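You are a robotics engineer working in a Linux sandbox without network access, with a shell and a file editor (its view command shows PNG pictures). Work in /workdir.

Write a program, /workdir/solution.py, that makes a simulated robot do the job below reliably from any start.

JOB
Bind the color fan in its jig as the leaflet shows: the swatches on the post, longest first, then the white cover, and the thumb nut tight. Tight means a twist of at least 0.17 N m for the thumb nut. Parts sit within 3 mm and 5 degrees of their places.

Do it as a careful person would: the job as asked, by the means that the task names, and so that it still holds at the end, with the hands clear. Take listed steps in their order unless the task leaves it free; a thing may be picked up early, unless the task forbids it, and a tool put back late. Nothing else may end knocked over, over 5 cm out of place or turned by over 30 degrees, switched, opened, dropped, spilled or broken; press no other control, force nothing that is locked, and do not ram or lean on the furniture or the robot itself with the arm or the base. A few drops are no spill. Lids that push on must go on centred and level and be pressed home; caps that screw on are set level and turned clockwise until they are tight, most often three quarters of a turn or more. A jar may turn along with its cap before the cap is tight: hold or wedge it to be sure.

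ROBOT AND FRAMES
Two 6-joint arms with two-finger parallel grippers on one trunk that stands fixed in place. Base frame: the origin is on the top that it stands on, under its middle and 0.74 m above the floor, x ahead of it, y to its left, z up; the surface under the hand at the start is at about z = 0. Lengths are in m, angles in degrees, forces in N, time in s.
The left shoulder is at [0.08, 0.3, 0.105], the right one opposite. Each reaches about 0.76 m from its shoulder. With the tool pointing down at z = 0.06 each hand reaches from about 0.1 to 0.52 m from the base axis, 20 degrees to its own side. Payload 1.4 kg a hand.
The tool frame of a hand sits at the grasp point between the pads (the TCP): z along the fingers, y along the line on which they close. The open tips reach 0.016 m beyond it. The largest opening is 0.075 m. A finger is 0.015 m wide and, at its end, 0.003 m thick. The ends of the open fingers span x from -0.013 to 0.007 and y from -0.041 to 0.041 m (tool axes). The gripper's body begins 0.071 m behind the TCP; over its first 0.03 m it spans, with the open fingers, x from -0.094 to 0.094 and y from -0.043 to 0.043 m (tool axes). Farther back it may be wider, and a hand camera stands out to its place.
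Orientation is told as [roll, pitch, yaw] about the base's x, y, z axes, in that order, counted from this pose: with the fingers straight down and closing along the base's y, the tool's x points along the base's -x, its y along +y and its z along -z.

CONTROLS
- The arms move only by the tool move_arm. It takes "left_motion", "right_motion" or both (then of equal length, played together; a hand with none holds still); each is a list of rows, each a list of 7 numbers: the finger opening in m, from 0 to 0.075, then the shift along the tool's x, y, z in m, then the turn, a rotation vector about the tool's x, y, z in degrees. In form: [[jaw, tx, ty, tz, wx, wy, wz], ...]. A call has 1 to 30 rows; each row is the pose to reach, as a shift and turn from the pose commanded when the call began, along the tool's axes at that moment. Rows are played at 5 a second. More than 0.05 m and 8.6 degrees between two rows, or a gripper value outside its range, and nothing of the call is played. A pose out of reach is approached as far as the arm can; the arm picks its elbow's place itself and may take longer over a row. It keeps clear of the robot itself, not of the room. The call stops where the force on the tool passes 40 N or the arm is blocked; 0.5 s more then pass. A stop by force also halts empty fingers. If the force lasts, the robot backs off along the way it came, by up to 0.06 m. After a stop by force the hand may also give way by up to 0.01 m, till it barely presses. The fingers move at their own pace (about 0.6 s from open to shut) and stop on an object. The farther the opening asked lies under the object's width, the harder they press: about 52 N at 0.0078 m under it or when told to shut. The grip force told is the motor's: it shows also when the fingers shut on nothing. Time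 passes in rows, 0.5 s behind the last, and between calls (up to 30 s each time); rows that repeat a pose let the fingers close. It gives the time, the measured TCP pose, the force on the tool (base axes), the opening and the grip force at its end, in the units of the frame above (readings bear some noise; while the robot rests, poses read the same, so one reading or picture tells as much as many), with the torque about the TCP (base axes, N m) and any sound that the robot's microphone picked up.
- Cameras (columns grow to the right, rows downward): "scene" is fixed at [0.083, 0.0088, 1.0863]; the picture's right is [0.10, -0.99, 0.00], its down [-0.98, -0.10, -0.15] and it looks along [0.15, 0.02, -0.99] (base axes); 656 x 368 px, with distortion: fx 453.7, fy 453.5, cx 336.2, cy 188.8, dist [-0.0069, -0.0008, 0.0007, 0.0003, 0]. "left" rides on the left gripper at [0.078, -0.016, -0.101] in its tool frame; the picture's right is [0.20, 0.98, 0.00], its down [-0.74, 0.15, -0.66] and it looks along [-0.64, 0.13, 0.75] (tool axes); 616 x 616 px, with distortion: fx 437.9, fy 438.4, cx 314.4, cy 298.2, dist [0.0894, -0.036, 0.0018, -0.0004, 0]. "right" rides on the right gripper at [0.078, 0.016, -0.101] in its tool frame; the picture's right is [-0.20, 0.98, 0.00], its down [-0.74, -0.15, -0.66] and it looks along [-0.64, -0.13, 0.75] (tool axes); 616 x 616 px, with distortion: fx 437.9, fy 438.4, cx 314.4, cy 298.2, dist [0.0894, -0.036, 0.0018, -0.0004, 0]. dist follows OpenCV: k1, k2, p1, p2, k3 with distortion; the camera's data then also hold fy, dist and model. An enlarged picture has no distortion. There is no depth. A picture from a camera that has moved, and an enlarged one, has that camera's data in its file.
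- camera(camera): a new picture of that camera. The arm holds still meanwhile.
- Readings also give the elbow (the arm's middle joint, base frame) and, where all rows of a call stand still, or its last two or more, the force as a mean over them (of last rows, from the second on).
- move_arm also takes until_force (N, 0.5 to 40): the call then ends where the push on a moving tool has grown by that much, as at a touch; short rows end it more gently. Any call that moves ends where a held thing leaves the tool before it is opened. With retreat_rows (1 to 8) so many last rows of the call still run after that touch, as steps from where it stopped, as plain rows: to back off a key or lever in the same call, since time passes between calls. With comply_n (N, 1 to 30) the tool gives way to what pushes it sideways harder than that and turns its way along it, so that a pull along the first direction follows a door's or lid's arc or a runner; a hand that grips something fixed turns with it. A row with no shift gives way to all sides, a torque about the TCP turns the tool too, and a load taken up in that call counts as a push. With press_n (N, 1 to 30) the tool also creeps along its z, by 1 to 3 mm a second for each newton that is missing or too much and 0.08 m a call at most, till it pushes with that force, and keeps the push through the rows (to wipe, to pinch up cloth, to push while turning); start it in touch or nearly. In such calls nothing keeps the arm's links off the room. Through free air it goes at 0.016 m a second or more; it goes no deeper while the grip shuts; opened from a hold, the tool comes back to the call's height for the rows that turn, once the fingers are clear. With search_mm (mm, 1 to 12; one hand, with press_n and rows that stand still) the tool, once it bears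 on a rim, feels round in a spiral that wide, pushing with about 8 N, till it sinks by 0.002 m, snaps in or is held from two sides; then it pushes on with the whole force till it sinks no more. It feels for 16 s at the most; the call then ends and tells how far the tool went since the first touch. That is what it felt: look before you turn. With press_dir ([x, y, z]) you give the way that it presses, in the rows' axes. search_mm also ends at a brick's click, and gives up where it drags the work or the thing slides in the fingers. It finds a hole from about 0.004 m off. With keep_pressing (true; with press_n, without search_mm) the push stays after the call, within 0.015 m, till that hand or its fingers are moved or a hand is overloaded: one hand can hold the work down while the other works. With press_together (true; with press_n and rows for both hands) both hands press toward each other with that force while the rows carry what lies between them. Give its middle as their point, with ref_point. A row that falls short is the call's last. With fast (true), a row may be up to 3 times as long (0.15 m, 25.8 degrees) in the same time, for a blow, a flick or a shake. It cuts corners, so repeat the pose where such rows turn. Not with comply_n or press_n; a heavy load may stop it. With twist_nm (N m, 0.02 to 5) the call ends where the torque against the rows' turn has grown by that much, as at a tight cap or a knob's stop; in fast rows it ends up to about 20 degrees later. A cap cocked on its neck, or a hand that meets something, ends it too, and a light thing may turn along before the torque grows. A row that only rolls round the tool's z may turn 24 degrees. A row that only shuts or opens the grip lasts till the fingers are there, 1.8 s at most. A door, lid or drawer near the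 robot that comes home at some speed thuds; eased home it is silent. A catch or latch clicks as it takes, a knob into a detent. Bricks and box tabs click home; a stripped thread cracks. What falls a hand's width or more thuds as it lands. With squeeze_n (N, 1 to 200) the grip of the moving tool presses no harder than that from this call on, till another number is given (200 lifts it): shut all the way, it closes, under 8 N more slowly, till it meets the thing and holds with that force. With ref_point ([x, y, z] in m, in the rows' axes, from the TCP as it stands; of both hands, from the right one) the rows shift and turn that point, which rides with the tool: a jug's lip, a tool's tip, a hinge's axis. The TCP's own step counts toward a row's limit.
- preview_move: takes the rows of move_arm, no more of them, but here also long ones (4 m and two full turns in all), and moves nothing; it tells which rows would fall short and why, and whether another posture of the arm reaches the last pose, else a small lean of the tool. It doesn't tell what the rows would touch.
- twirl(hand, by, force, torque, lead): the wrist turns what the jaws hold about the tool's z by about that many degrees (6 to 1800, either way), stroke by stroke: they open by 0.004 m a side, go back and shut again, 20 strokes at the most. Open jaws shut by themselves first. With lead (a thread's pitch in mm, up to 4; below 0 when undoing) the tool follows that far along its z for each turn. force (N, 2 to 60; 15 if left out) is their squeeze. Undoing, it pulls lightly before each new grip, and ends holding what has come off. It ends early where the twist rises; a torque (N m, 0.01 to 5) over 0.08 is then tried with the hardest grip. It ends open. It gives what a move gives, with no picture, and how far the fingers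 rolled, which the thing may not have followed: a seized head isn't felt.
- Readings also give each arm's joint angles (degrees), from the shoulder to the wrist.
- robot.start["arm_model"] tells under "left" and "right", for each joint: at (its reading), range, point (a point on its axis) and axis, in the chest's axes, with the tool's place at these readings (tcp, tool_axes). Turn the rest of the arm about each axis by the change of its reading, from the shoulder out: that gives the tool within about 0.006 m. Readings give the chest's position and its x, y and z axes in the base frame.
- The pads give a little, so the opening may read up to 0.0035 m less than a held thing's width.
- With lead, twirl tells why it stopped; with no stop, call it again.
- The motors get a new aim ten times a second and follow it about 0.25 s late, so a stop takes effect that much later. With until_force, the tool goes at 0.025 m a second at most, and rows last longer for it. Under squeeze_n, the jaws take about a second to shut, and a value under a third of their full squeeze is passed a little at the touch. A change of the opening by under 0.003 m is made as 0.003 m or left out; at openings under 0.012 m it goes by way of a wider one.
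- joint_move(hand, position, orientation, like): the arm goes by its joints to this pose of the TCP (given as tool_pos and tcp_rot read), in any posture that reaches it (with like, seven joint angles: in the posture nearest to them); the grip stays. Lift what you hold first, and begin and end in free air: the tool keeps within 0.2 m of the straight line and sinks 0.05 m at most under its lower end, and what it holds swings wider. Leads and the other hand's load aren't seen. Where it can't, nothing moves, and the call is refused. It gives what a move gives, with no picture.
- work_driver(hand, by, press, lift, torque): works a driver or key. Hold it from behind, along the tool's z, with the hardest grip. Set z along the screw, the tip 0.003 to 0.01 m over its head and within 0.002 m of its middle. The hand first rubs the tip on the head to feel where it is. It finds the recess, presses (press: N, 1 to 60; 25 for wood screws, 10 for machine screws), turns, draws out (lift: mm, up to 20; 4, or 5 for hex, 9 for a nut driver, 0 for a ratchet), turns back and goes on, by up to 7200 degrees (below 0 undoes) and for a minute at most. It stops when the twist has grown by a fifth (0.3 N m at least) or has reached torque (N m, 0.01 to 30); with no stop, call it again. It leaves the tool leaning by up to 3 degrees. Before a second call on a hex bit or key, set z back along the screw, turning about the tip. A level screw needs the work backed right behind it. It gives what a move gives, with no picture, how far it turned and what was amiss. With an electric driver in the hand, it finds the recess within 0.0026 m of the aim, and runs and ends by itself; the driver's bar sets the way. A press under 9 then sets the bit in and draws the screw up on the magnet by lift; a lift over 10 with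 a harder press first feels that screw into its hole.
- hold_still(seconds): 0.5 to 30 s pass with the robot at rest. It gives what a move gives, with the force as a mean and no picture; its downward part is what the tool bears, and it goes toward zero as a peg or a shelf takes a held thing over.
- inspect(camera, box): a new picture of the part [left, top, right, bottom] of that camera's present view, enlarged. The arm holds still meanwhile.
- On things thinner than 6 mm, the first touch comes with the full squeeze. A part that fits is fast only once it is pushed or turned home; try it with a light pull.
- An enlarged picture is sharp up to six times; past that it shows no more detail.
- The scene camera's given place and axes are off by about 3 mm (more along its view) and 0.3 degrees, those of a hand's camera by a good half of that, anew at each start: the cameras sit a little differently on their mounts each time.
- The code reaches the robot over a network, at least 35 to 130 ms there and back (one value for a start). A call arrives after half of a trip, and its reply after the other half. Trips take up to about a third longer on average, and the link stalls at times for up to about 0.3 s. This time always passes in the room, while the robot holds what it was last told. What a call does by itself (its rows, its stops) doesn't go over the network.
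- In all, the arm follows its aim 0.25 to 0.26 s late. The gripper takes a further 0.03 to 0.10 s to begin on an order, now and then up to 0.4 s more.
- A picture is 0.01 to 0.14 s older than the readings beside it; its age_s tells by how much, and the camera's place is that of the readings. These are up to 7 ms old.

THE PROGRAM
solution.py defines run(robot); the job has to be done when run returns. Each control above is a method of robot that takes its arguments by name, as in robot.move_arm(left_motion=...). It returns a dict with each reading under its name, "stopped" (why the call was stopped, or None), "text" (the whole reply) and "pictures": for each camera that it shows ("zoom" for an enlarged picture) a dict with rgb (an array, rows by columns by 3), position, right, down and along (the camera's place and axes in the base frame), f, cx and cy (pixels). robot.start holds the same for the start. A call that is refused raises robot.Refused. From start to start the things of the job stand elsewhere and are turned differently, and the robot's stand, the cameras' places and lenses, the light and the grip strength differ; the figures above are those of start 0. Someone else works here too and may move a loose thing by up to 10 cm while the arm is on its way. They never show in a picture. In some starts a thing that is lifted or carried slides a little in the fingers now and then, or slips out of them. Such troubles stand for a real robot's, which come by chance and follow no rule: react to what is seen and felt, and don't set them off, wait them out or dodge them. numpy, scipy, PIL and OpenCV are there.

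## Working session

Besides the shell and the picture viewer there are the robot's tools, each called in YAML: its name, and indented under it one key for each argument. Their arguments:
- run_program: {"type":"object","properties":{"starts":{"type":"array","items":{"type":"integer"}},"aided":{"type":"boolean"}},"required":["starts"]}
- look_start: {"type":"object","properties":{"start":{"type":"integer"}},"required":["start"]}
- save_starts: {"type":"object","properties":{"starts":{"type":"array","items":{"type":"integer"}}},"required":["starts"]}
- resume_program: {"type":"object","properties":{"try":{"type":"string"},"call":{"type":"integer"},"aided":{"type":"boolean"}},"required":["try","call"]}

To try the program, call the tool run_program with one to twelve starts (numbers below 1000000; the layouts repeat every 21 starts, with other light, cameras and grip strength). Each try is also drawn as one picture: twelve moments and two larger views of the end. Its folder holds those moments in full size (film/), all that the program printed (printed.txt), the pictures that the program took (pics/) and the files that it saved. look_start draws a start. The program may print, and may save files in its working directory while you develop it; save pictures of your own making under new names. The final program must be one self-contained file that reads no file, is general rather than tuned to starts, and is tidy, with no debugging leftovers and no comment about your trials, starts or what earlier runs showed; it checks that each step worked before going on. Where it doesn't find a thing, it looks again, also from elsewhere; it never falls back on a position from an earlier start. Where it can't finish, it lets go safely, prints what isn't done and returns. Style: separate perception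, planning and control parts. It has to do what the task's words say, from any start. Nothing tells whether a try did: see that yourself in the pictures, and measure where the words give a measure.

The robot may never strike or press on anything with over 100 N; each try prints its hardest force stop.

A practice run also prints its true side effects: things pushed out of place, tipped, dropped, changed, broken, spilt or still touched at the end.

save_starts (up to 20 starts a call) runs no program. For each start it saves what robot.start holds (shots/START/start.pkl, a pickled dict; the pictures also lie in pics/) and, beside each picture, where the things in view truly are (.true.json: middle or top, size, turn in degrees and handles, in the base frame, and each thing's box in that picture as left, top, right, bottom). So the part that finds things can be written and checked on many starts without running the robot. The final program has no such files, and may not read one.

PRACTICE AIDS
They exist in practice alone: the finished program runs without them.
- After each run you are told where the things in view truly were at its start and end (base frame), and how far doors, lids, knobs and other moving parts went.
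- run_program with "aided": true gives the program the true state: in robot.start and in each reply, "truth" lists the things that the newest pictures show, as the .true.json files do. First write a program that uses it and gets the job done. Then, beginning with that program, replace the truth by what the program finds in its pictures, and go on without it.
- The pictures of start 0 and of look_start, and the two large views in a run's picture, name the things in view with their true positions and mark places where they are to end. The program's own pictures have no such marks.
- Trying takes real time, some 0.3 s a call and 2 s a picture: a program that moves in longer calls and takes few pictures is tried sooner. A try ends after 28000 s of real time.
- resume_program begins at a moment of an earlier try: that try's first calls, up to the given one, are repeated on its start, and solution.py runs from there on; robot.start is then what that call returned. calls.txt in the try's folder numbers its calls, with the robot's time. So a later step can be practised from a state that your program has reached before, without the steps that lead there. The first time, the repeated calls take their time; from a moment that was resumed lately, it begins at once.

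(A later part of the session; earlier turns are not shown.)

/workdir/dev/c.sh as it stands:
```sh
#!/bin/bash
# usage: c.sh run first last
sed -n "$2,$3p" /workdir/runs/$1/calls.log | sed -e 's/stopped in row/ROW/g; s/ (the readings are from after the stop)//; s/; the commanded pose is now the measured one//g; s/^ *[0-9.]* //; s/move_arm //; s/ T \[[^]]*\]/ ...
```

View /workdir/runs/046_start226/film.png

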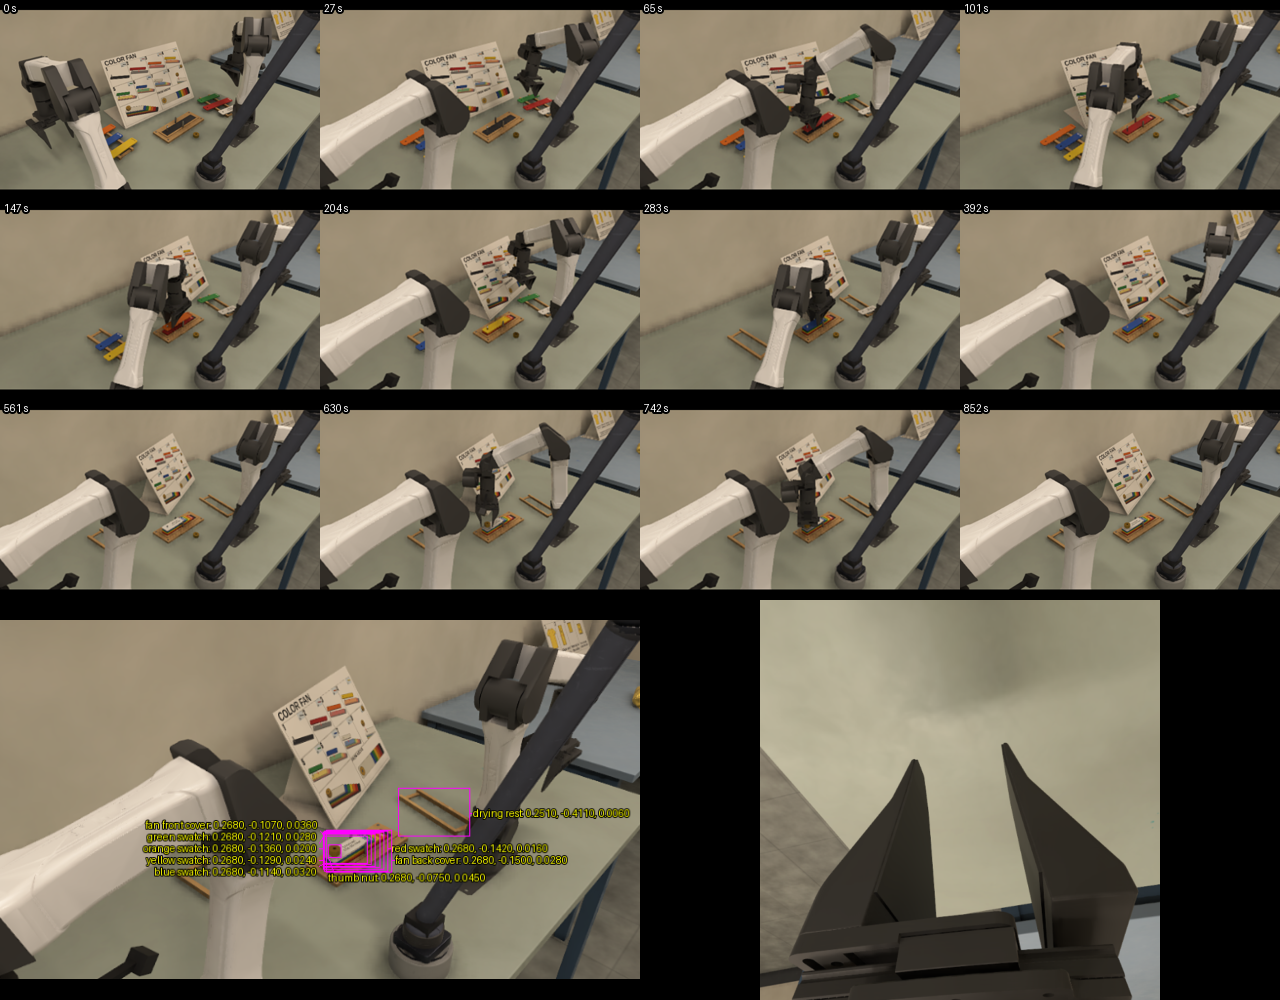

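```bash
cd /workdir; dev/c.sh 046_start226 40 72; sed -n 1,60p runs/046_start226/log.txt | cut -c1-200
```

```text
40 52.5 r 7x jaw 0 [0.4, 0.3, -0.0] [-0.2, 0.1, -0.1]  -> [271.1, -95.4, 49.9] [0.0, -9.4, 93.1] F [-0.4, 0.6, 6.0] q [46.4, 7.6, 112.8, 53.2, 83.2, -46.3] 33.0 52.9  
41 56.9 r 19x jaw 0 [-0.4, -0.4, -1.0] [0.1, -0.1, 0.1]  -> [271.4, -95.4, 49.8] [-0.2, -9.6, 93.0] F [-0.6, -0.1, 3.9] q [46.3, 7.4, 112.9, 52.9, 83.2, -46.2] 33.0 52.9  
42 58.9 r 7x jaw 0 [-0.1, -0.2, 1.1] [-0.0, 0.0, 0.1]  -> [272.3, -95.1, 49.8] [-0.3, -9.6, 92.9] F [0.4, 1.1, 5.7] q [46.3, 7.5, 112.9, 52.8, 83.2, -46.2] 33.0 52.3  
43 63.2 r 19x jaw 0 [-0.3, 0.4, -1.0] [-0.1, 0.0, -0.0]  -> [272.0, -94.4, 49.8] [0.0, -9.6, 92.8] F [0.4, 0.6, 4.2] q [46.3, 7.7, 112.6, 53.0, 83.0, -46.1] 33.0 52.7  
44 65.2 r 7x jaw 0 [0.5, 0.2, 0.9] [0.1, 0.0, -0.1]  -> [271.6, -95.1, 44.1] [0.2, -9.5, 92.8] F [-0.4, -0.4, 1.0] q [46.3, 8.1, 113.5, 51.9, 83.0, -46.1] 33.0 52.5  
45 66.8 r 5x jaw 0 [2.0, -0.2, 12.9] [0.2, -0.1, -0.1]  -> [272.6, -95.2, 32.6] [0.1, -9.5, 92.8] F [3.1, 4.0, 2.5] q [46.1, 9.0, 115.2, 49.3, 83.0, -46.3] 33.0 52.6  
46 68.4 r 3x jaw 46 [0.0, 0.0, 0.0] [0.0, 0.0, 0.0]  -> [272.6, -94.7, 33.0] [0.0, -9.6, 92.9] F [0.2, 0.8, -0.4] q [46.2, 9.0, 115.2, 49.2, 83.0, -46.3] 46.0 0.1  
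47 70.2 r 6x jaw 46 [-10.4, -4.7, -44.4] [0.4, -0.2, 0.1]  -> [275.0, -92.7, 71.9] [0.1, -9.4, 92.9] F [-0.1, 0.2, -1.9] q [46.2, 7.5, 107.7, 58.4, 83.0, -46.4] 46.0 0.1  
48 camera {'camera': 'right'}
49 71.4 r 2x jaw 46 [-2.2, -0.0, -15.7] [0.1, 0.1, 0.1]  -> [275.5, -93.7, 87.3] [0.0, -9.5, 92.8] F [-0.4, -0.6, -1.4] q [46.0, 6.7, 105.0, 61.7, 83.0, -46.4] 46.0 0.0  
50 78.0 r 30x jaw 46 [362.5, 234.2, -112.0] [-17.6, 0.3, -176.3]  -> [58.3, -477.7, 139.3] [0.3, -2.0, -90.2] F [0.8, 0.8, 0.4] q [-90.7, -12.8, 112.3, 78.5, 89.6, -0.5] 46.0 0.1  
51 camera {'camera': 'scene'}
52 inspect {'camera': 'scene', 'box': [0, 111, 374, 321]}
53 inspect {'camera': 'scene', 'box': [0, 157, 374, 368]}
54 inspect {'camera': 'scene', 'box': [224, 111, 599, 321]}
55 inspect {'camera': 'scene', 'box': [224, 157, 599, 368]}
56 86.6 l 30x jaw 75 [192.5, -201.4, -64.6] [-10.4, 28.2, -174.4]  -> [261.8, 287.8, 196.7] [18.7, -4.3, -93.8] F [-2.3, -0.5, -1.6] q [15.5, -28.9, 111.5, 78.2, 89.7, -77.5] 75.0 0.1  
57 88.5 l 7x jaw 75 [-98.6, -13.5, -27.9] [1.1, -9.3, 40.0]  -> [234.4, 190.8, 224.8] [19.0, 0.1, -134.8] F [0.0, 2.6, -3.2] q [44.4, -27.7, 104.8, 83.9, 89.9, -90.4] 75.0 0.0  
58 camera {'camera': 'left'}
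59 92.6 l 14x jaw 75 [-46.2, -45.5, -0.3] [0.2, -0.1, -89.8]  -> [169.5, 189.0, 210.2] [0.0, -18.9, -45.5] F [0.5, 0.2, -0.2] q [45.5, -28.3, 105.1, 84.3, 90.0, 0.0] 75.0 0.1  
60 camera {'camera': 'left'}
61 95.6 l 8x jaw 75 [40.0, 173.0, -28.9] [-10.6, 10.4, 46.5]  -> [258.1, 342.9, 225.1] [18.8, -0.2, -89.9] F [-1.0, -1.2, -1.4] q [0.3, -28.0, 104.8, 84.4, 89.9, -89.5] 75.0 0.0  
62 camera {'camera': 'left'}
63 inspect {'camera': 'left', 'box': [150, 110, 480, 440]}
64 101.5 l 21x jaw 75 [-433.1, -20.6, 116.8] [19.0, -9.2, -1.4]  -> [281.5, -83.2, 109.7] [0.1, -9.3, -89.8] F [-1.1, 3.2, -0.5] q [61.0, 43.0, 47.9, 80.8, 85.6, -28.4] 75.0 0.1  
65 camera {'camera': 'left'}
66 106.2 l 3x jaw 50 [0.0, 0.0, 0.0] [0.0, 0.0, 0.0]  -> [281.6, -83.9, 109.8] [0.2, -9.4, -89.9] F [-1.4, 2.2, -2.3] q [61.1, 43.1, 47.7, 80.8, 85.6, -28.5] 49.9 0.1  
67 109.2 l 12x jaw 50 [261.5, 174.0, -21.3] [-1.5, -1.1, -2.0]  -> [453.6, 170.3, 85.9] [0.9, -10.0, -88.0] F [8.7, -3.4, 2.3] q [20.2, 31.7, 71.6, 72.0, 81.1, -67.4] 49.9 0.1  
68 camera {'camera': 'left'}
69 111.8 l 5x jaw 50 [16.2, -3.5, 34.3] [-0.7, -0.5, -1.4]  -> [448.5, 182.7, 47.0] [1.1, -10.5, -86.4] F [4.2, -1.4, -0.1] q [18.6, 30.0, 83.1, 61.8, 80.7, -67.3] 49.9 0.1  
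70 camera {'camera': 'left'}
71 113.5 l 5x jaw 50 [0.6, 1.1, 12.2] [-0.1, 0.0, 0.0]  -> [451.4, 181.9, 40.9] [1.7, -10.8, -86.5] F [-0.7, -0.7, 0.7] q [18.6, 30.4, 84.0, 59.8, 80.7, -67.2] 49.9 0.1  
72 camera {'camera': 'left'}
#12 leaflet (431 -216 0.0 y-4.2 l0.0)
overview 10 pics jig (278 -82 0.0 y-90.0 l0.0) leaflet (431 -216 0.0 y-4.2 l0.0) red(278 -357 12.0 y-100.0 l0.0) green(343 -394 12.0 y-101.0 l0.0) brass(182 -152 0.0 y60.0 l0.0)
#12 PLAN red swatch right x20 h-180 p10 r0 d2.5 
 jig p0 0.97 en 74/74 pi 30/32 po 68/75 si 78/78[-10.77  -5.70   1.78 | -0.03  0.79  2.56] | 0.90 en 73/73 pi 14/32 po 67/75 si 78/78[139.58   1.15  -1.22 | -2.04 -0.03 -177.35]
 calibrated right p0 0.97 en 74/74 pi 30/32 po 68/75 si 78/78 [-10.77  -5.70   1.78 | -0.03  0.79  2.56]
 locate p1 (267 -353 10.3 y-102.2 l2.2) 1.00 en 18/18 ho 24/24 si 91/91
 follow (269 -352 11.0 y-102.1 l1.1) tips [22.4 -1.2 21.3] p2 1.00 en 21/21 ho 24/24 si 98/98
 follow (270 -352 11.2 y-102.0 l1.2) tips [19.   0.8  8. ] p3 0.98 en 21/21 ho 21/24 si 100/100
 follow (270 -351 11.0 y-101.9 l1.3) tips [20.1  1.1 -1.4] p4 0.97 en 21/21 ho 20/24 si 104/104
 held [-20.07  -0.19  16.85 depth 3.4 p6 1.00 en 18/18 ho 24/24 si 26/26
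 #31 post [  3.52  -3.35  75.42 | -0.02 -0.27  0.16] lag [0. 0. 0.] held [-20.1  -0.2  16.8] jig [-1.   0.8  0.6] | p7 0.95 en 18/18 ho 20/24 si 58/59 | p7 1.00 en 23/23 pi 8/8 si 70/70
 #33 post [ -3.15   3.53  59.69 |  0.23  0.02  0.07] lag [3.6 2.8 2.6] held [-20.1  -0.2  16.8] jig [-0.7  1.   0.6] | p8 0.98 en 18/18 ho 22/24 si 58/58 | p8 0.99 en 25/25 pi 14/14 po 19/20 si 58/58
 #35 post [ -0.07   1.62  48.40 |  0.09 -0.14  0.03] lag [3.7 3.  1.7] held [-20.1  -0.2  16.8] jig [-1.8  0.5  1.2] | p9 0.98 en 18/18 ho 22/24 si 58/58 | p9 0.98 en 20/20 pi 16/16 po 0/2 si 68/68
 #36 nudged [ -0.21   1.53  45.45 |  0.47  0.18 -0.03] lag [4.5 3.2 7. ]
 #37 post [ -0.20   2.00  46.34 |  0.43  0.23 -0.09] lag [4.5 3.2 7. ] held [-20.1  -0.2  16.8] jig [-1.8  0.   0.3] | p10 0.98 en 18/18 ho 22/24 si 58/58 | p10 0.96 en 20/20 pi 16/16 po 4/8 si 67/67
 #38 dabbed [ -0.07  -0.53  41.50 | -0.04 -0.08 -0.21] lag [3.5 3.2 3.2]
 #39 nudged [ -0.67   0.53  36.43 |  0.24  0.23 -0.25] lag [4.2 3.8 8.5]
 #40 dabbed [  0.50  -0.81  36.26 | -0.14 -0.18  0.21] lag [3.4 3.1 8.5]
 #41 wriggled [  0.45  -0.44  36.25 |  0.05  0.02  0.08] lag [3.3 2.8 7.4]
 #42 dabbed [  0.19   0.53  36.25 |  0.15  0.02 -0.04] lag [4.1 2.8 8.4]
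 #43 wriggled [ -0.53   0.19  36.22 | -0.15  0.02 -0.09] lag [4.1 3.4 7.4]
 #44 dabbed [  0.23  -0.27  30.47 | -0.34 -0.09 -0.06] lag [3.9 3.  2.7]
 #45 nudged [  0.43   0.76  18.95 | -0.25 -0.09 -0.07] lag [4.8 2.8 4.2]
 SEATED True red swatch [  0.28  -0.54   0.92 |  0.82 -2.41 -0.02] p11 0.88 en 18/21 ho 13/24 si 86/88 t=70
overview 5 pics jig (278 -82 0.0 y-90.0 l0.0) leaflet (431 -216 0.0 y-4.2 l0.0) green(343 -394 12.0 y-101.0 l0.0) brass(182 -154 0.0 y60.0 l0.0)
#62 searched orange swatch jig (278 -82 0.0 y-90.0 l0.0) green(343 -394 12.0 y-101.0 l0.0) brass(183 -165 0.0 y150.0 l0.0) yellow(319 171 12.0 y-86.0 l0.0) blue(389 162 12.0 y-86.0 l0.0) orange(458 18
#62 PLAN orange swatch left x15 h0 p10 r0 d2.5 
 jig p15 1.00 en 117/117 pi 32/32 po 26/26 si 108/108[  5.50  -5.24   0.31 |  1.18 -1.91 -1.75] | 0.88 en 117/117 pi 3/32 po 19/25 si 108/108[155.33  -9.88   5.22 | -3.03 -1.99 178.21]
 calibrated left p15 1.00 en 117/117 pi 32/32 po 26/26 si 108/108 [  5.50  -5.24   0.31 |  1.18 -1.91 -1.75]
 locate p16 (452 192 12.2 y-84.6 l0.2) 1.00 en 41/42 ho 24/24 si 152/152
 follow (452 192 11.7 y-84.5 l0.1) tips [12.9 -1.6 18.6] p17 1.00 br 6/6 en 42/42 ho 24/24 si 152/152
 follow (451 192 11.2 y-84.6 l0.2) tips [13.8  2.1 12.9] p18 1.00 br 13/13 en 42/42 ho 24/24 si 152/152
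 follow (451 191 11.3 y-84.7 l0.1) tips [13.6  1.5 -3.4] p19 0.97 br 15/15 en 35/42 ho 24/24 si 152/152
 follow (451 191 11.3 y-84.8 l0.1) tips [14.4  1.  -3.4] p20 0.97 br 14/14 en 36/42 ho 24/24 si 152/152
 follow (452 191 11.4 y-84.7 l0.1) tips [15.1 -0.2 -3.2] p21 0.97 br 14/14 en 34/42 ho 24/24 si 152/152
 follow (451 191 11.4 y-84.8 l0.1) tips [14.8 -0.7 -3.1] p22 0.97 br 14/14 en 35/42 ho 24/24 si 152/152
 held [ 14.16  -0.14  13.98 depth 0.6 p24 0.98 br 14/14 en 19/21 ho 24/24 si 29/29
 held [ 14.48  -0.08  14.59 depth 0.2 p26 1.00 br 13/13 en 21/21 ho 24/24 si 28/28
 #89 post [  1.29  -0.17  73.66 |  0.33 -1.42  0.26] lag [0. 0. 0.] held [14.5 -0.1 14.6] jig [-0.7  0.3  0.1] | p26 1.00 br 13/13 en 21/21 ho 24/24 si 28/28 | p25 1.00 en 18/18 po 6/6 si 83/83
 #91 post [  0.11   1.59  59.18 | -0.07 -0.33 -0.05] lag [ 0.9 -0.5  2.3] held [14.5 -0.1 14.6] jig [-0.1  0.   0.1] | p27 0.94 br 12/12 en 39/39 ho 22/24 si 57/64 | p27 1.00 en 45/45 po 6/6 si 83/83
 #92 nudged [ -1.54   0.22  48.00 | -0.05  0.37 -0.17] lag [0.7 0.9 0.1]
 #93 post [ -1.97   1.64  48.04 | -0.01  0.33  0.07] lag [0.7 0.9 0.1] held [14.5 -0.1 14.6] jig [ 0.3 -1.4  0. ] | p28 0.99 br 12/12 en 39/39 ho 23/24 si 64/64 | p28 1.00 en 75/75 po 6/6 si 76/76
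 #94 nudged [ -0.99   2.63  46.71 |  0.07 -0.07  0.19] lag [2.7 1.1 6.9]
 #95 post [ -0.92   2.11  46.48 |  0.21  0.06  0.08] lag [2.7 1.1 6.9] held [14.5 -0.1 14.6] jig [ 0.3 -1.   0.3] | p29 1.00 br 12/12 en 39/39 ho 24/24 si 64/64 | p29 1.00 en 72/72 po 6/6 si 78/78
 #96 dabbed [ -0.61   1.29  46.28 |  0.21  0.06  0.18] lag [3.5 1.6 6.4]
 #97 post [ -0.52   1.50  46.44 |  0.20  0.03  0.25] lag [3.5 1.6 6.4] held [14.5 -0.1 14.6] jig [ 0.2 -1.2  0.1] | p30 1.00 br 12/12 en 39/39 ho 24/24 si 64/64 | p30 1.00 en 72/72 po 6/6 si 76/76
 #98 dabbed [  1.65   0.66  46.33 | -0.02 -0.26 -0.18] lag [ 3.7 -0.1  6.6]
 #99 post [  1.09   1.22  46.51 | -0.08 -0.26 -0.11] lag [ 3.7 -0.1  6.6] held [14.5 -0.1 14.6] jig [ 0.8 -1.7 -0.1] | p31 0.99 br 12/12 en 39/39 ho 24/24 si 62/64 | p31 1.00 en 69/69 pi 3/3 po 6/6 si
 #100 dabbed [  0.19  -0.32  41.22 | -0.36  0.04 -0.06] lag [3.2 1.1 1.3]
 #101 nudged [  0.60   0.12  36.32 |  0.24  0.13  0.03] lag [3.3 0.5 6.6]
 #102 dabbed [  0.30   0.61  36.42 |  0.24  0.13  0.03] lag [3.9 0.5 6.7]
 #103 wriggled [  0.35   0.44  36.77 |  0.43 -0.08  0.16] lag [4.  0.3 6.1]
 #104 dabbed [ -0.49   0.65  31.98 |  0.15  0.32  0.01] lag [4.6 0.8 2.2]
 #105 nudged [ -0.45   1.08  19.73 |  0.03 -0.27  0.11] lag [5.6 1.2 3.8]
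 SEATED True orange swatch [  0.23   0.24   0.78 | -0.25  0.19 -0.46] p32 0.94 en 37/42 ho 17/24 si 151/152 t=154
#109 PLAN yellow swatch left x15 h0 p10 r0 d2.5 
 locate p33 (319 171 13.7 y-84.5 l0.3) 0.99 en 40/42 ho 24/24 si 137/138
 follow (317 170 12.2 y-84.6 l0.1) tips [12.8  1.9 22.2] p34 1.00 en 42/42 ho 24/24 si 138/138
 follow (317 170 12.1 y-84.7 l0.1) tips [14.9  0.7  7. ] p35 1.00 br 13/13 en 42/42 ho 24/24 si 138/138
 follow (317 170 12.1 y-84.7 l0.1) tips [14.3  0.1 -0.6] p36 1.00 br 14/14 en 42/42 ho 24/24 si 138/138
```

```bash
cd /workdir; cat dev/p5_plan.py
```

```text
# --------------------------------------------------------------------------------------
# Planning: grasps, places and routes
# --------------------------------------------------------------------------------------

Box = namedtuple("Box", "inverse half berth skin")  # berth: the gap that is liked round its rounded skin
Grasp = namedtuple("Grasp", "pose cost")            # the tool's pose in the part's frame
Plan = namedtuple("Plan", "side grasp spot")        # no spot: the part goes onto the post

FOLDED = np.radians([0.0, -12, 112, 78, 90, 0])
PARKED = FOLDED + np.radians([-90, 0, 0, 0, 0, 0])
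REACHING = np.radians([0.0, 10, 88, 80, 90, 0])     # here a swatch in the hand can swing past the arm's base
OUTWARD = np.radians(-40)                           # beyond this bearing the room is unknown: swing folded
INWARD = np.radians(35)                             # beyond this one the folded arm nears the trunk
HOVER = 0.072                                       # the fingertips' height over the table, on the way
ABOVE_POST = POST_TOP + 0.012
LONGEST_STROKE = 180
TURNING_PITCHES = (-35, -20, 0, 20, 40)             # the hand's leans for turning a fallen nut
TURNING_BERTH = 0.02                                # leaning so far, its body comes down among the things


def lookouts(bearings, rolls, shoulder=-28, elbow=105):
    """Hands and postures from which to look round; the hand is high, and near its shoulder unless told otherwise."""
    return [(side, np.radians([bearing, shoulder, elbow, 84, 90, roll]))
            for side, bearing, roll in itertools.product(("left", "right"), bearings, rolls)]


SURVEY = lookouts((45, 0, -45), (0,))
SEARCH = lookouts((45, 0, -45), (-90, 0, 90)) + lookouts((22, -22, -67), (-90, 0, 90)) \
    + lookouts((30, 0, -30), (-50, 0, 50), 5, 60)


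def box(pose, xs, ys, zs, berth=0.003, skin=0.0):
    limits = np.array([xs, ys, zs], float)
    return Box(inverse(pose @ shift(*limits.mean(1))), np.ptp(limits, axis=1) / 2, berth, skin)


def part_box(part, pose):
    return box(pose, (-part.back, part.length - part.back), (-part.width / 2, part.width / 2), (0, part.height))


def opening_for(part):
    return part.width + 0.016


def hand_spheres(gap):
    """Rows of x, y, z and radius, in the tool's frame, that fill the hand."""
    rows = [(x, y, -0.084, 0.027) for x in (-0.076, -0.044, -0.012) for y in (-0.03, 0, 0.03)]
    rows += [(-0.044, 0, z, 0.045) for z in (-0.12, -0.16)]
    rows += [(0.085, y, -0.109, 0.028) for y in (-0.016, 0.016)] + [(0.04, 0, -0.115, 0.025)]
    for z in (0.0145, 0.011, 0.006, 0.0, -0.008, -0.018, -0.03, -0.045, -0.06):
        x0, x1, thick = (np.interp(-z, -FINGER[:, 0], FINGER[:, k]) for k in (1, 2, 3))
        for x in np.linspace(x0 + thick / 2, x1 - thick / 2, 4):
            rows += [(x, side * (gap + thick) / 2, z, thick / 2) for side in (-1, 1)]
    return np.array(rows)


def grasp_pose(x, heading, pitch, roll, depth):
    """The tool with its fingertips at x of the part, the lowest of them `depth` under it.

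    With no heading the camera is on the side of the hole; pitch lowers the camera.
    """
    rotation = turn(Z, heading) @ turn(Y, -pitch) @ turn(X, roll) @ FINGERS_DOWN
    lowest = carry(rotation, box_corners(FINGER[0, 1:3], (0,), (0,)))[:, 2].min()
    return shift(x, 0, -depth - lowest) @ rotation @ shift(z=-TIP)


def grasps_of(part, for_post, shallow=False):
    """Ways to hold a part. Those for the post keep the hole in view and the hand nearly upright.

    Shallow ones do not reach under the part. The cover needs them: its seat is just under the post's step.
    """
    if part is NUT:
        leans = [(0, 0)] if for_post else itertools.product((-25, 0, 15, 30, 40, 45), (-14, 0, 14))
        return [Grasp(grasp_pose(0, heading, pitch, roll, -part.foot), abs(pitch) / 20 + abs(roll) / 10)
                for pitch, roll in leans for heading in range(0, 360, 10)]
    pitches = np.arange(-20, 41, 10) if for_post else (-40, -35, *range(-30, 41, 10))
    places = np.arange(0 if for_post else -0.010, 0.056, 0.005)
    depths = (0.0,) if shallow or (for_post and part is COVER) else (0.0025, 0.0)
    grasps = []
    for heading, pitch, roll, x, depth in itertools.product(
            (0, 180), pitches, (0,) if for_post else (-14, 0, 14), places, depths):
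        if depth or not roll:
            cost = (pitch / 25) ** 2 + abs(roll) / 5 + abs(x - (0.035 if heading else 0.015)) / 0.04
            grasps.append(Grasp(grasp_pose(x, heading, pitch, roll, depth), cost + (not depth)))
    return grasps


NUT_GRASP = grasp_pose(0, 0, 0, 0, -NUT.foot)


def across_wheel(place, pitch, depth=0.0047):
    """The pitched tool with the lowest corner of its fingertips under a level pose at the wheel's middle."""
    return place @ grasp_pose(0.0065 * np.sin(np.radians(pitch)), 0, pitch, 0, depth)


def depth_of(part, grasp):
    """How far the fingertips reach under a part that is held in this pose."""
    tips = box_corners(FINGER[0, 1:3], (-part.width / 2, part.width / 2), (TIP,))
    return -carry(grasp, tips)[:, 2].min()


def letting_go(part, grasp):
    """The tool's pose over a part's place with the fingertips just clear of what lies below."""
    return shift(z=max(0.0, depth_of(part, grasp) + 0.0005)) @ grasp


def raised(angles, degrees):
    """Joint angles with the whole arm tipped up at the shoulder."""
    return angles - np.radians([0, degrees, 0, 0, 0, 0])


def distances(points, obstacle):
    """Signed distances from points to a box."""
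    beyond = np.abs(carry(obstacle.inverse, points)) - obstacle.half
    return np.linalg.norm(np.maximum(beyond, 0), axis=-1) + np.minimum(beyond.max(-1), 0) - obstacle.skin


class Planner:
    """Chooses grasps and routes that keep the arms off the things on the map."""

    def __init__(self, world, arms):
        self.world, self.arms = world, arms
        self.failures = []  # parts with the plans that did not work out

    def obstacles(self, side, without=None):
        world, origin = self.world, np.eye(4)
        boxes = [box(origin, (-2, 2), (-2, 2), (-1, 0)), box(origin, (-0.06, 0.06), (-0.06, 0.06), (0, 1))]
        for name, arm in self.arms.items():
            radius, top = (0.05, SHOULDER_HEIGHT) if name == side else (0.125, 0.4)
            boxes.append(box(shift(*arm.base), (0, 0), (0, 0), (0, top), skin=radius))
        if world.leaflet is not None:
            board = world.leaflet @ turn(Y, np.degrees(np.arctan2(*LEAFLET_TOP)))
            half = LEAFLET_WIDTH / 2
            boxes.append(box(board, (0, 0.1), (-half, half), (0, np.hypot(*LEAFLET_TOP)), 0.025))
        if world.jig is not None:
            rim = POCKET_Y + 0.007
            boxes += [box(world.jig, PLATE_X, (-PLATE_Y, PLATE_Y), (0, PLATE_TOP)),
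                      box(world.jig, np.add(POCKET_X, (-0.007, 0.007)), (-rim, rim), (0, SWATCHES[0].seat))]
            boxes += [box(world.jig @ shift(*at), (-radius, radius), (-radius, radius), (0, top))
                      for at, radius, top in [(0 * Z, POST_RADIUS, POST_TOP)]
                      + [(pin, PIN_RADIUS, PIN_TOP) for pin in PINS]]
            boxes += [part_box(part, world.jig @ shift(z=part.seat)) for part in world.stack]
        for part, pose in world.rests.items():
            for x in part.length / 2 - part.back + np.array([-RAIL_OFFSET, RAIL_OFFSET]):
                boxes.append(box(pose, (x - RAIL_WIDTH / 2, x + RAIL_WIDTH / 2), (-0.036, 0.036), (-RAIL_TOP, 0)))
        return boxes + [part_box(part, pose) for part, pose in world.loose.items() if part is not without]

    def clearances(self, side, angles, spheres, boxes):
        """The gap between the arm and each box, for each row of joint angles."""
        tools, joints = self.arms[side].posture(angles)
        shares = np.linspace(0, 1, 5)[:, None]
        forearm = joints[:, None, 2] * (1 - shares) + joints[:, None, 3] * shares
        hand = spheres[:, :3] @ tools[:, :3, :3].transpose(0, 2, 1) + tools[:, None, :3, 3]
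        centres = np.concatenate([hand, forearm, joints[:, 4:5]], 1)
        radii = np.r_[spheres[:, 3], np.full(6, 0.05)]
        return np.array([(distances(centres, obstacle) - radii).min(1) for obstacle in boxes]).T

    def costs(self, side, part, tools, rise=0.015, berth=0.0):
        """How awkward it is to work at each tool pose and to rise from it; infinite where it can't be."""
        arm = self.arms[side]
        angles, room = arm.solve(tools)
        room = np.minimum(room, arm.solve(shift(z=rise) @ tools)[1])
        costs = np.full(len(tools), np.inf)
        leeway = arm.leeway(angles)
        reached = (room > 3.5) & (leeway > 0.003)
        if reached.any():
            boxes = self.obstacles(side, part)
            spheres = np.vstack([hand_spheres(part.width), hand_spheres(opening_for(part))])
            gaps = self.clearances(side, angles[reached], spheres, boxes)
            berths = np.array([boxes[0].berth] + [max(obstacle.berth, berth) for obstacle in boxes[1:]])
            elbow = np.degrees(angles[reached, 2])
            strains = [3 - room[reached] / 4, 200 * (0.018 - leeway[reached]), (48 - elbow) / 3, (elbow - 132) / 4]
            total = 250 * np.clip(berths - gaps, 0, None).sum(1) + np.clip(strains, 0, None).sum(0)
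            costs[reached] = np.where(gaps.min(1) > -0.001, total, np.inf)
        return costs

    def costs_at_post(self, side, part, grasps):
        costs = np.array([grasp.cost for grasp in grasps])
        if part is NUT:
            first, angle = self.nut_stroke(side)
            nut = self.world.loose[NUT]
            if self.world.is_on_post(NUT, nut):
                start = self.world.jig @ turn(Z, first) @ NUT_GRASP
                costs = costs + [gap_between(start, nut @ grasp.pose)[1] / 10 for grasp in grasps]
            return costs + (LONGEST_STROKE / angle if angle >= 60 else np.inf)
        seats = np.array([self.world.jig @ shift(z=part.seat) @ letting_go(part, g.pose) for g in grasps])
        return costs + self.costs(side, part, seats, ABOVE_POST - part.seat)

    def distrust(self, side, part, grasps):
        """Further costs for grasps that are like those that have failed."""
        poses = np.array([grasp.pose for grasp in grasps])
        costs = np.zeros(len(poses))
        for failed_part, plan in self.failures:
            if failed_part is part and plan.side == side:
                unlike = (poses - plan.grasp.pose) / (0.4, 0.4, 0.4, 0.02)
                costs += np.exp(-0.5 * np.sum(unlike ** 2, (1, 2)))
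        return costs

    def choose(self, part):
        """The best way to bring a part to the post: at once, or by way of a spot on the table."""
        pose = self.world.loose[part]
        if has_fallen(part, pose):
            return self.righting()
        grasps = grasps_of(part, True, self.world.is_on_post(part, pose))
        at_post = {side: self.costs_at_post(side, part, grasps) + self.distrust(side, part, grasps)
                   for side in self.arms}
        cost, side, grasp = self.cheapest(part, pose, grasps, at_post)
        plans = [(cost, Plan(side, grasp, None))] if np.isfinite(cost) else []
        if plans and (cost < 7 or self.world.is_on_post(part, pose)):
            return plans[0][1]
        fetches = grasps_of(part, False)
        tools = pose @ np.array([grasp.pose for grasp in fetches])
        at_start = {side: self.costs(side, part, tools) + self.distrust(side, part, fetches)
                    + [grasp.cost for grasp in fetches] for side in self.arms}
        for spot in self.free_spots(part):
            onward = self.cheapest(part, spot, grasps, at_post)[0]
            if np.isfinite(onward):
                cost, side, grasp = self.cheapest(part, spot, fetches, at_start, setting_down=True)
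                if np.isfinite(cost):
                    plans.append((cost + onward + 3 * gap_between(pose, spot)[0], Plan(side, grasp, spot)))
                    if len(plans) >= 12:
                        break
        return min(plans, key=lambda plan: plan[0])[1] if plans else None

    def righting(self):
        """The best way to bring the fallen nut nearer to upright.

        The hand takes it leaning one way and sets it down leaning the other way, which makes a quarter
        turn. Where the hand cannot lean enough, the nut only goes to a place where it can.
        """
        nut = self.world.loose[NUT]
        along_axis = flat(carry(nut, middle_of(NUT)), np.degrees(np.arctan2(nut[1, 2], nut[0, 2])))
        depth = 0.0047 if lean_of(nut) > 135 else 0.007
        poses = [turn(Z, spin) @ inverse(nut) @ across_wheel(along_axis @ turn(Z, yaw), pitch, depth)
                 for spin in range(0, 360, 15) for yaw in (0, 180) for pitch in TURNING_PITCHES]
        tools, grasps = nut @ np.array(poses), [Grasp(pose, 0) for pose in poses]
        plans = []
        for side in self.arms:
            place, cost = self.turning_place(side)
            costs = cost + self.costs(side, NUT, tools, berth=TURNING_BERTH) + 5 * np.abs(tools[:, 2, 1]) \
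                + 3 * self.distrust(side, NUT, grasps)
            for i, pitch in itertools.product(np.flatnonzero(np.isfinite(costs)), TURNING_PITCHES):
                spot = grounded(NUT, across_wheel(place, pitch) @ inverse(grasps[i].pose))
                final = round(lean_of(at_rest(NUT, spot)))
                if -6 < lean_of(spot) - final < (16 if final else 31):
                    plans.append((costs[i] + (final + lean_of(spot)) / 20, Plan(side, grasps[i], spot)))
        return min(plans, key=lambda plan: plan[0])[1] if plans else None

    def turning_place(self, side):
        """The best free place for the nut's wheel at which a hand can lean fully both ways, and its cost."""
        places = [shift(z=middle_of(NUT)[2]) @ spot for spot in self.free_spots(NUT)]
        if not places:
            return None, np.inf
        costs = [5 * gap_between(place, self.world.jig)[0] for place in places]
        for pitch in (min(TURNING_PITCHES), max(TURNING_PITCHES)):
            tools = np.array([across_wheel(place, pitch, 0.007) for place in places])
            costs = costs + self.costs(side, NUT, tools, berth=TURNING_BERTH)
        return places[costs.argmin()], costs.min()

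    def cost_of_taking(self, part, plan):
        return self.costs(plan.side, part, [self.world.loose[part] @ plan.grasp.pose])[0]

    def cheapest(self, part, pose, grasps, other_costs, setting_down=False):
        """The hand and grasp with the least cost at `pose` and at the other end of the way."""
        best = (np.inf, None, None)
        for side, others in other_costs.items():
            usable = [i for i in np.argsort(others)[:120] if np.isfinite(others[i])]
            if usable:
                tools = [letting_go(part, grasps[i].pose) if setting_down else grasps[i].pose for i in usable]
                costs = others[usable] + self.costs(side, part, pose @ np.array(tools))
                if costs.min() < best[0]:
                    best = (costs.min(), side, grasps[usable[costs.argmin()]])
        return best

    def free_spots(self, part):
        """Poses on the bare table between the things, those near the jig and in line with it first."""
        world = self.world
        known = [arm.base for arm in self.arms.values()] + [world.jig[:3, 3]]
        known += [pose[:3, 3] for pose in world.rests.values()]
        if world.leaflet is not None:
            known += list(carry(world.leaflet, leaflet_body()))
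        hull = cv2.convexHull(np.array(known, np.float32)[:, :2].copy())
        boxes = [obstacle for side in self.arms for obstacle in self.obstacles(side, part)[1:]]
        rim = rim_of(part, 0.012)[0]
        yaws = yaw_of(world.jig) + (np.arange(0, 360, 30) if part is NUT else np.arange(-90, 91, 30))
        spots = np.array([flat((x, y, 0), yaw) for x in np.arange(0.14, 0.6, 0.03)
                          for y in np.arange(-0.6, 0.6, 0.03) for yaw in yaws])
        outlines = rim @ spots[:, :3, :3].transpose(0, 2, 1) + spots[:, None, :3, 3] + 0.002 * Z
        free = np.min([distances(outlines, obstacle).min(1) for obstacle in boxes], 0) > 0.025
        spots = [spot for spot, outline in zip(spots[free], outlines[free])
                 if all(cv2.pointPolygonTest(hull, point[:2].tolist(), False) > 0 for point in outline[::3])]
        return sorted(spots, key=lambda spot: gap_between(spot, world.jig)[0] + gap_between(spot, world.jig)[1] / 900)

    def suits_post(self, side, part, held):
        """Whether a part can go onto the post as it now lies in the fingers."""
        grasp = inverse(held)
        if part is NUT:
            return lean_of(grasp @ FINGERS_DOWN) < 12
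        return depth_of(part, grasp) < 0.009 and np.isfinite(self.costs_at_post(side, part, [Grasp(grasp, 0)])[0])

    def spots_for(self, side, part, held, near):
        """Where a hand can set down what it holds, the best first: on free spots near a pose, or where it was."""
        spots = sorted(self.free_spots(part), key=lambda spot: gap_between(spot, near)[0]) + [self.world.loose[part]]
        costs = self.costs(side, part, np.array(spots) @ letting_go(part, inverse(held)))
        return [spots[i] for i in np.argsort(np.maximum(costs, 2), kind="stable") if np.isfinite(costs[i])]

    def jig_view(self, side, height):
        """Joint angles from which a hand's camera has the post and an end of the jig in view."""
        grasps = grasps_of(COVER, True)
        grasp = grasps[self.costs_at_post(side, COVER, grasps).argmin()]
        return self.hover(side, self.world.jig @ shift(z=POST_TOP) @ grasp.pose, height)

    def part_view(self, side, tool):
        """Joint angles over a grasp; a leaning hand is drawn back, to keep the part in its camera's view."""
        return self.hover(side, shift(*-0.04 * tool[:2, 2]) @ tool)

    def nut_stroke(self, side):
        """The longest clockwise stroke of a hand at the nut on the post: its first heading and its angle."""
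        headings = np.arange(360, 0, -10)
        tools = np.array([self.world.jig @ flat(NUT.seat * Z, heading) @ NUT_GRASP for heading in headings])
        free = np.tile(self.costs(side, NUT, tools, ABOVE_POST - NUT.seat) < 1.5, 2)
        counts = [np.argmin(free[first:]) for first in range(len(headings))]
        angle = 10 * (max(counts) - 1)
        spare = max(0, angle - LONGEST_STROKE)
        return headings[np.argmax(counts)] - spare / 2, angle - spare

    def is_roomy(self, side, angles, spheres):
        return self.clearances(side, angles, spheres, self.obstacles(side)).min() > 0.03

    def hover(self, side, tool, height=HOVER):
        """Joint angles over a tool pose; what is out of reach straight up is made up by the shoulder."""
        arm = self.arms[side]
        rise = max(height - carry(tool, TIP * Z)[2], 0.01)
        shares = np.linspace(1, 0, 6)
        angles, room = arm.solve([shift(z=share * rise) @ tool for share in shares])
        room = np.minimum(room, (np.degrees(angles[:, 2]) - STRETCHED) / 6)
        best = np.argmax(np.minimum(room, 2) + 1e-3 * shares)
        angles[best, 1] -= (1 - shares[best]) * rise / np.hypot(*(tool[:2, 3] - arm.base[:2]))
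        return angles[best]

    def route(self, side, start, goal, spheres, carried=None):
        """Joint angles to pass through on the shortest clear way by higher postures. None if there is none."""
        boxes = self.obstacles(side, carried)
        needed = np.minimum(self.clearances(side, [start, goal], spheres, boxes).min(0) - 0.002, 0.02)
        stops = [start, goal] + [raised(end, degrees) for end in (start, goal) for degrees in (5, 12, 25)]
        stops += [np.r_[np.clip(end[0], OUTWARD, INWARD), REACHING[1:5], end[5]] for end in (start, goal) if carried]
        first_folded = len(stops)
        stops += [raised(np.r_[bearing, FOLDED[1:5], end[5]], degrees) for end in (start, goal)
                  for bearing in (end[0], np.clip(end[0], OUTWARD, INWARD)) for degrees in (0, 20)]
        lengths = np.abs(np.array(stops)[:, None] - stops).max(2)

        def is_clear(a, b):
            bearings = stops[a][0], stops[b][0]
            unmapped = self.world.jig is None or min(bearings) < OUTWARD
            if unmapped and np.ptp(bearings) > 0.01 and min(a, b) < first_folded:
                return False
            path = np.linspace(stops[a], stops[b], int(lengths[a, b] / 0.03) + 2)
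            return (self.clearances(side, path, spheres, boxes) > needed).all()

        queue, reached = [(0, 0, [0])], set()
        while queue:
            _, length, way = heapq.heappop(queue)
            if way[-1] not in reached and (way == [0] or is_clear(*way[-2:])):
                if way[-1] == 1:
                    return [stops[i] for i in way[1:]]
                reached.add(way[-1])
                for i, further in enumerate(length + lengths[way[-1]] + 0.1):
                    heapq.heappush(queue, (further + lengths[i, 1], further, way + [i]))
        return None
```

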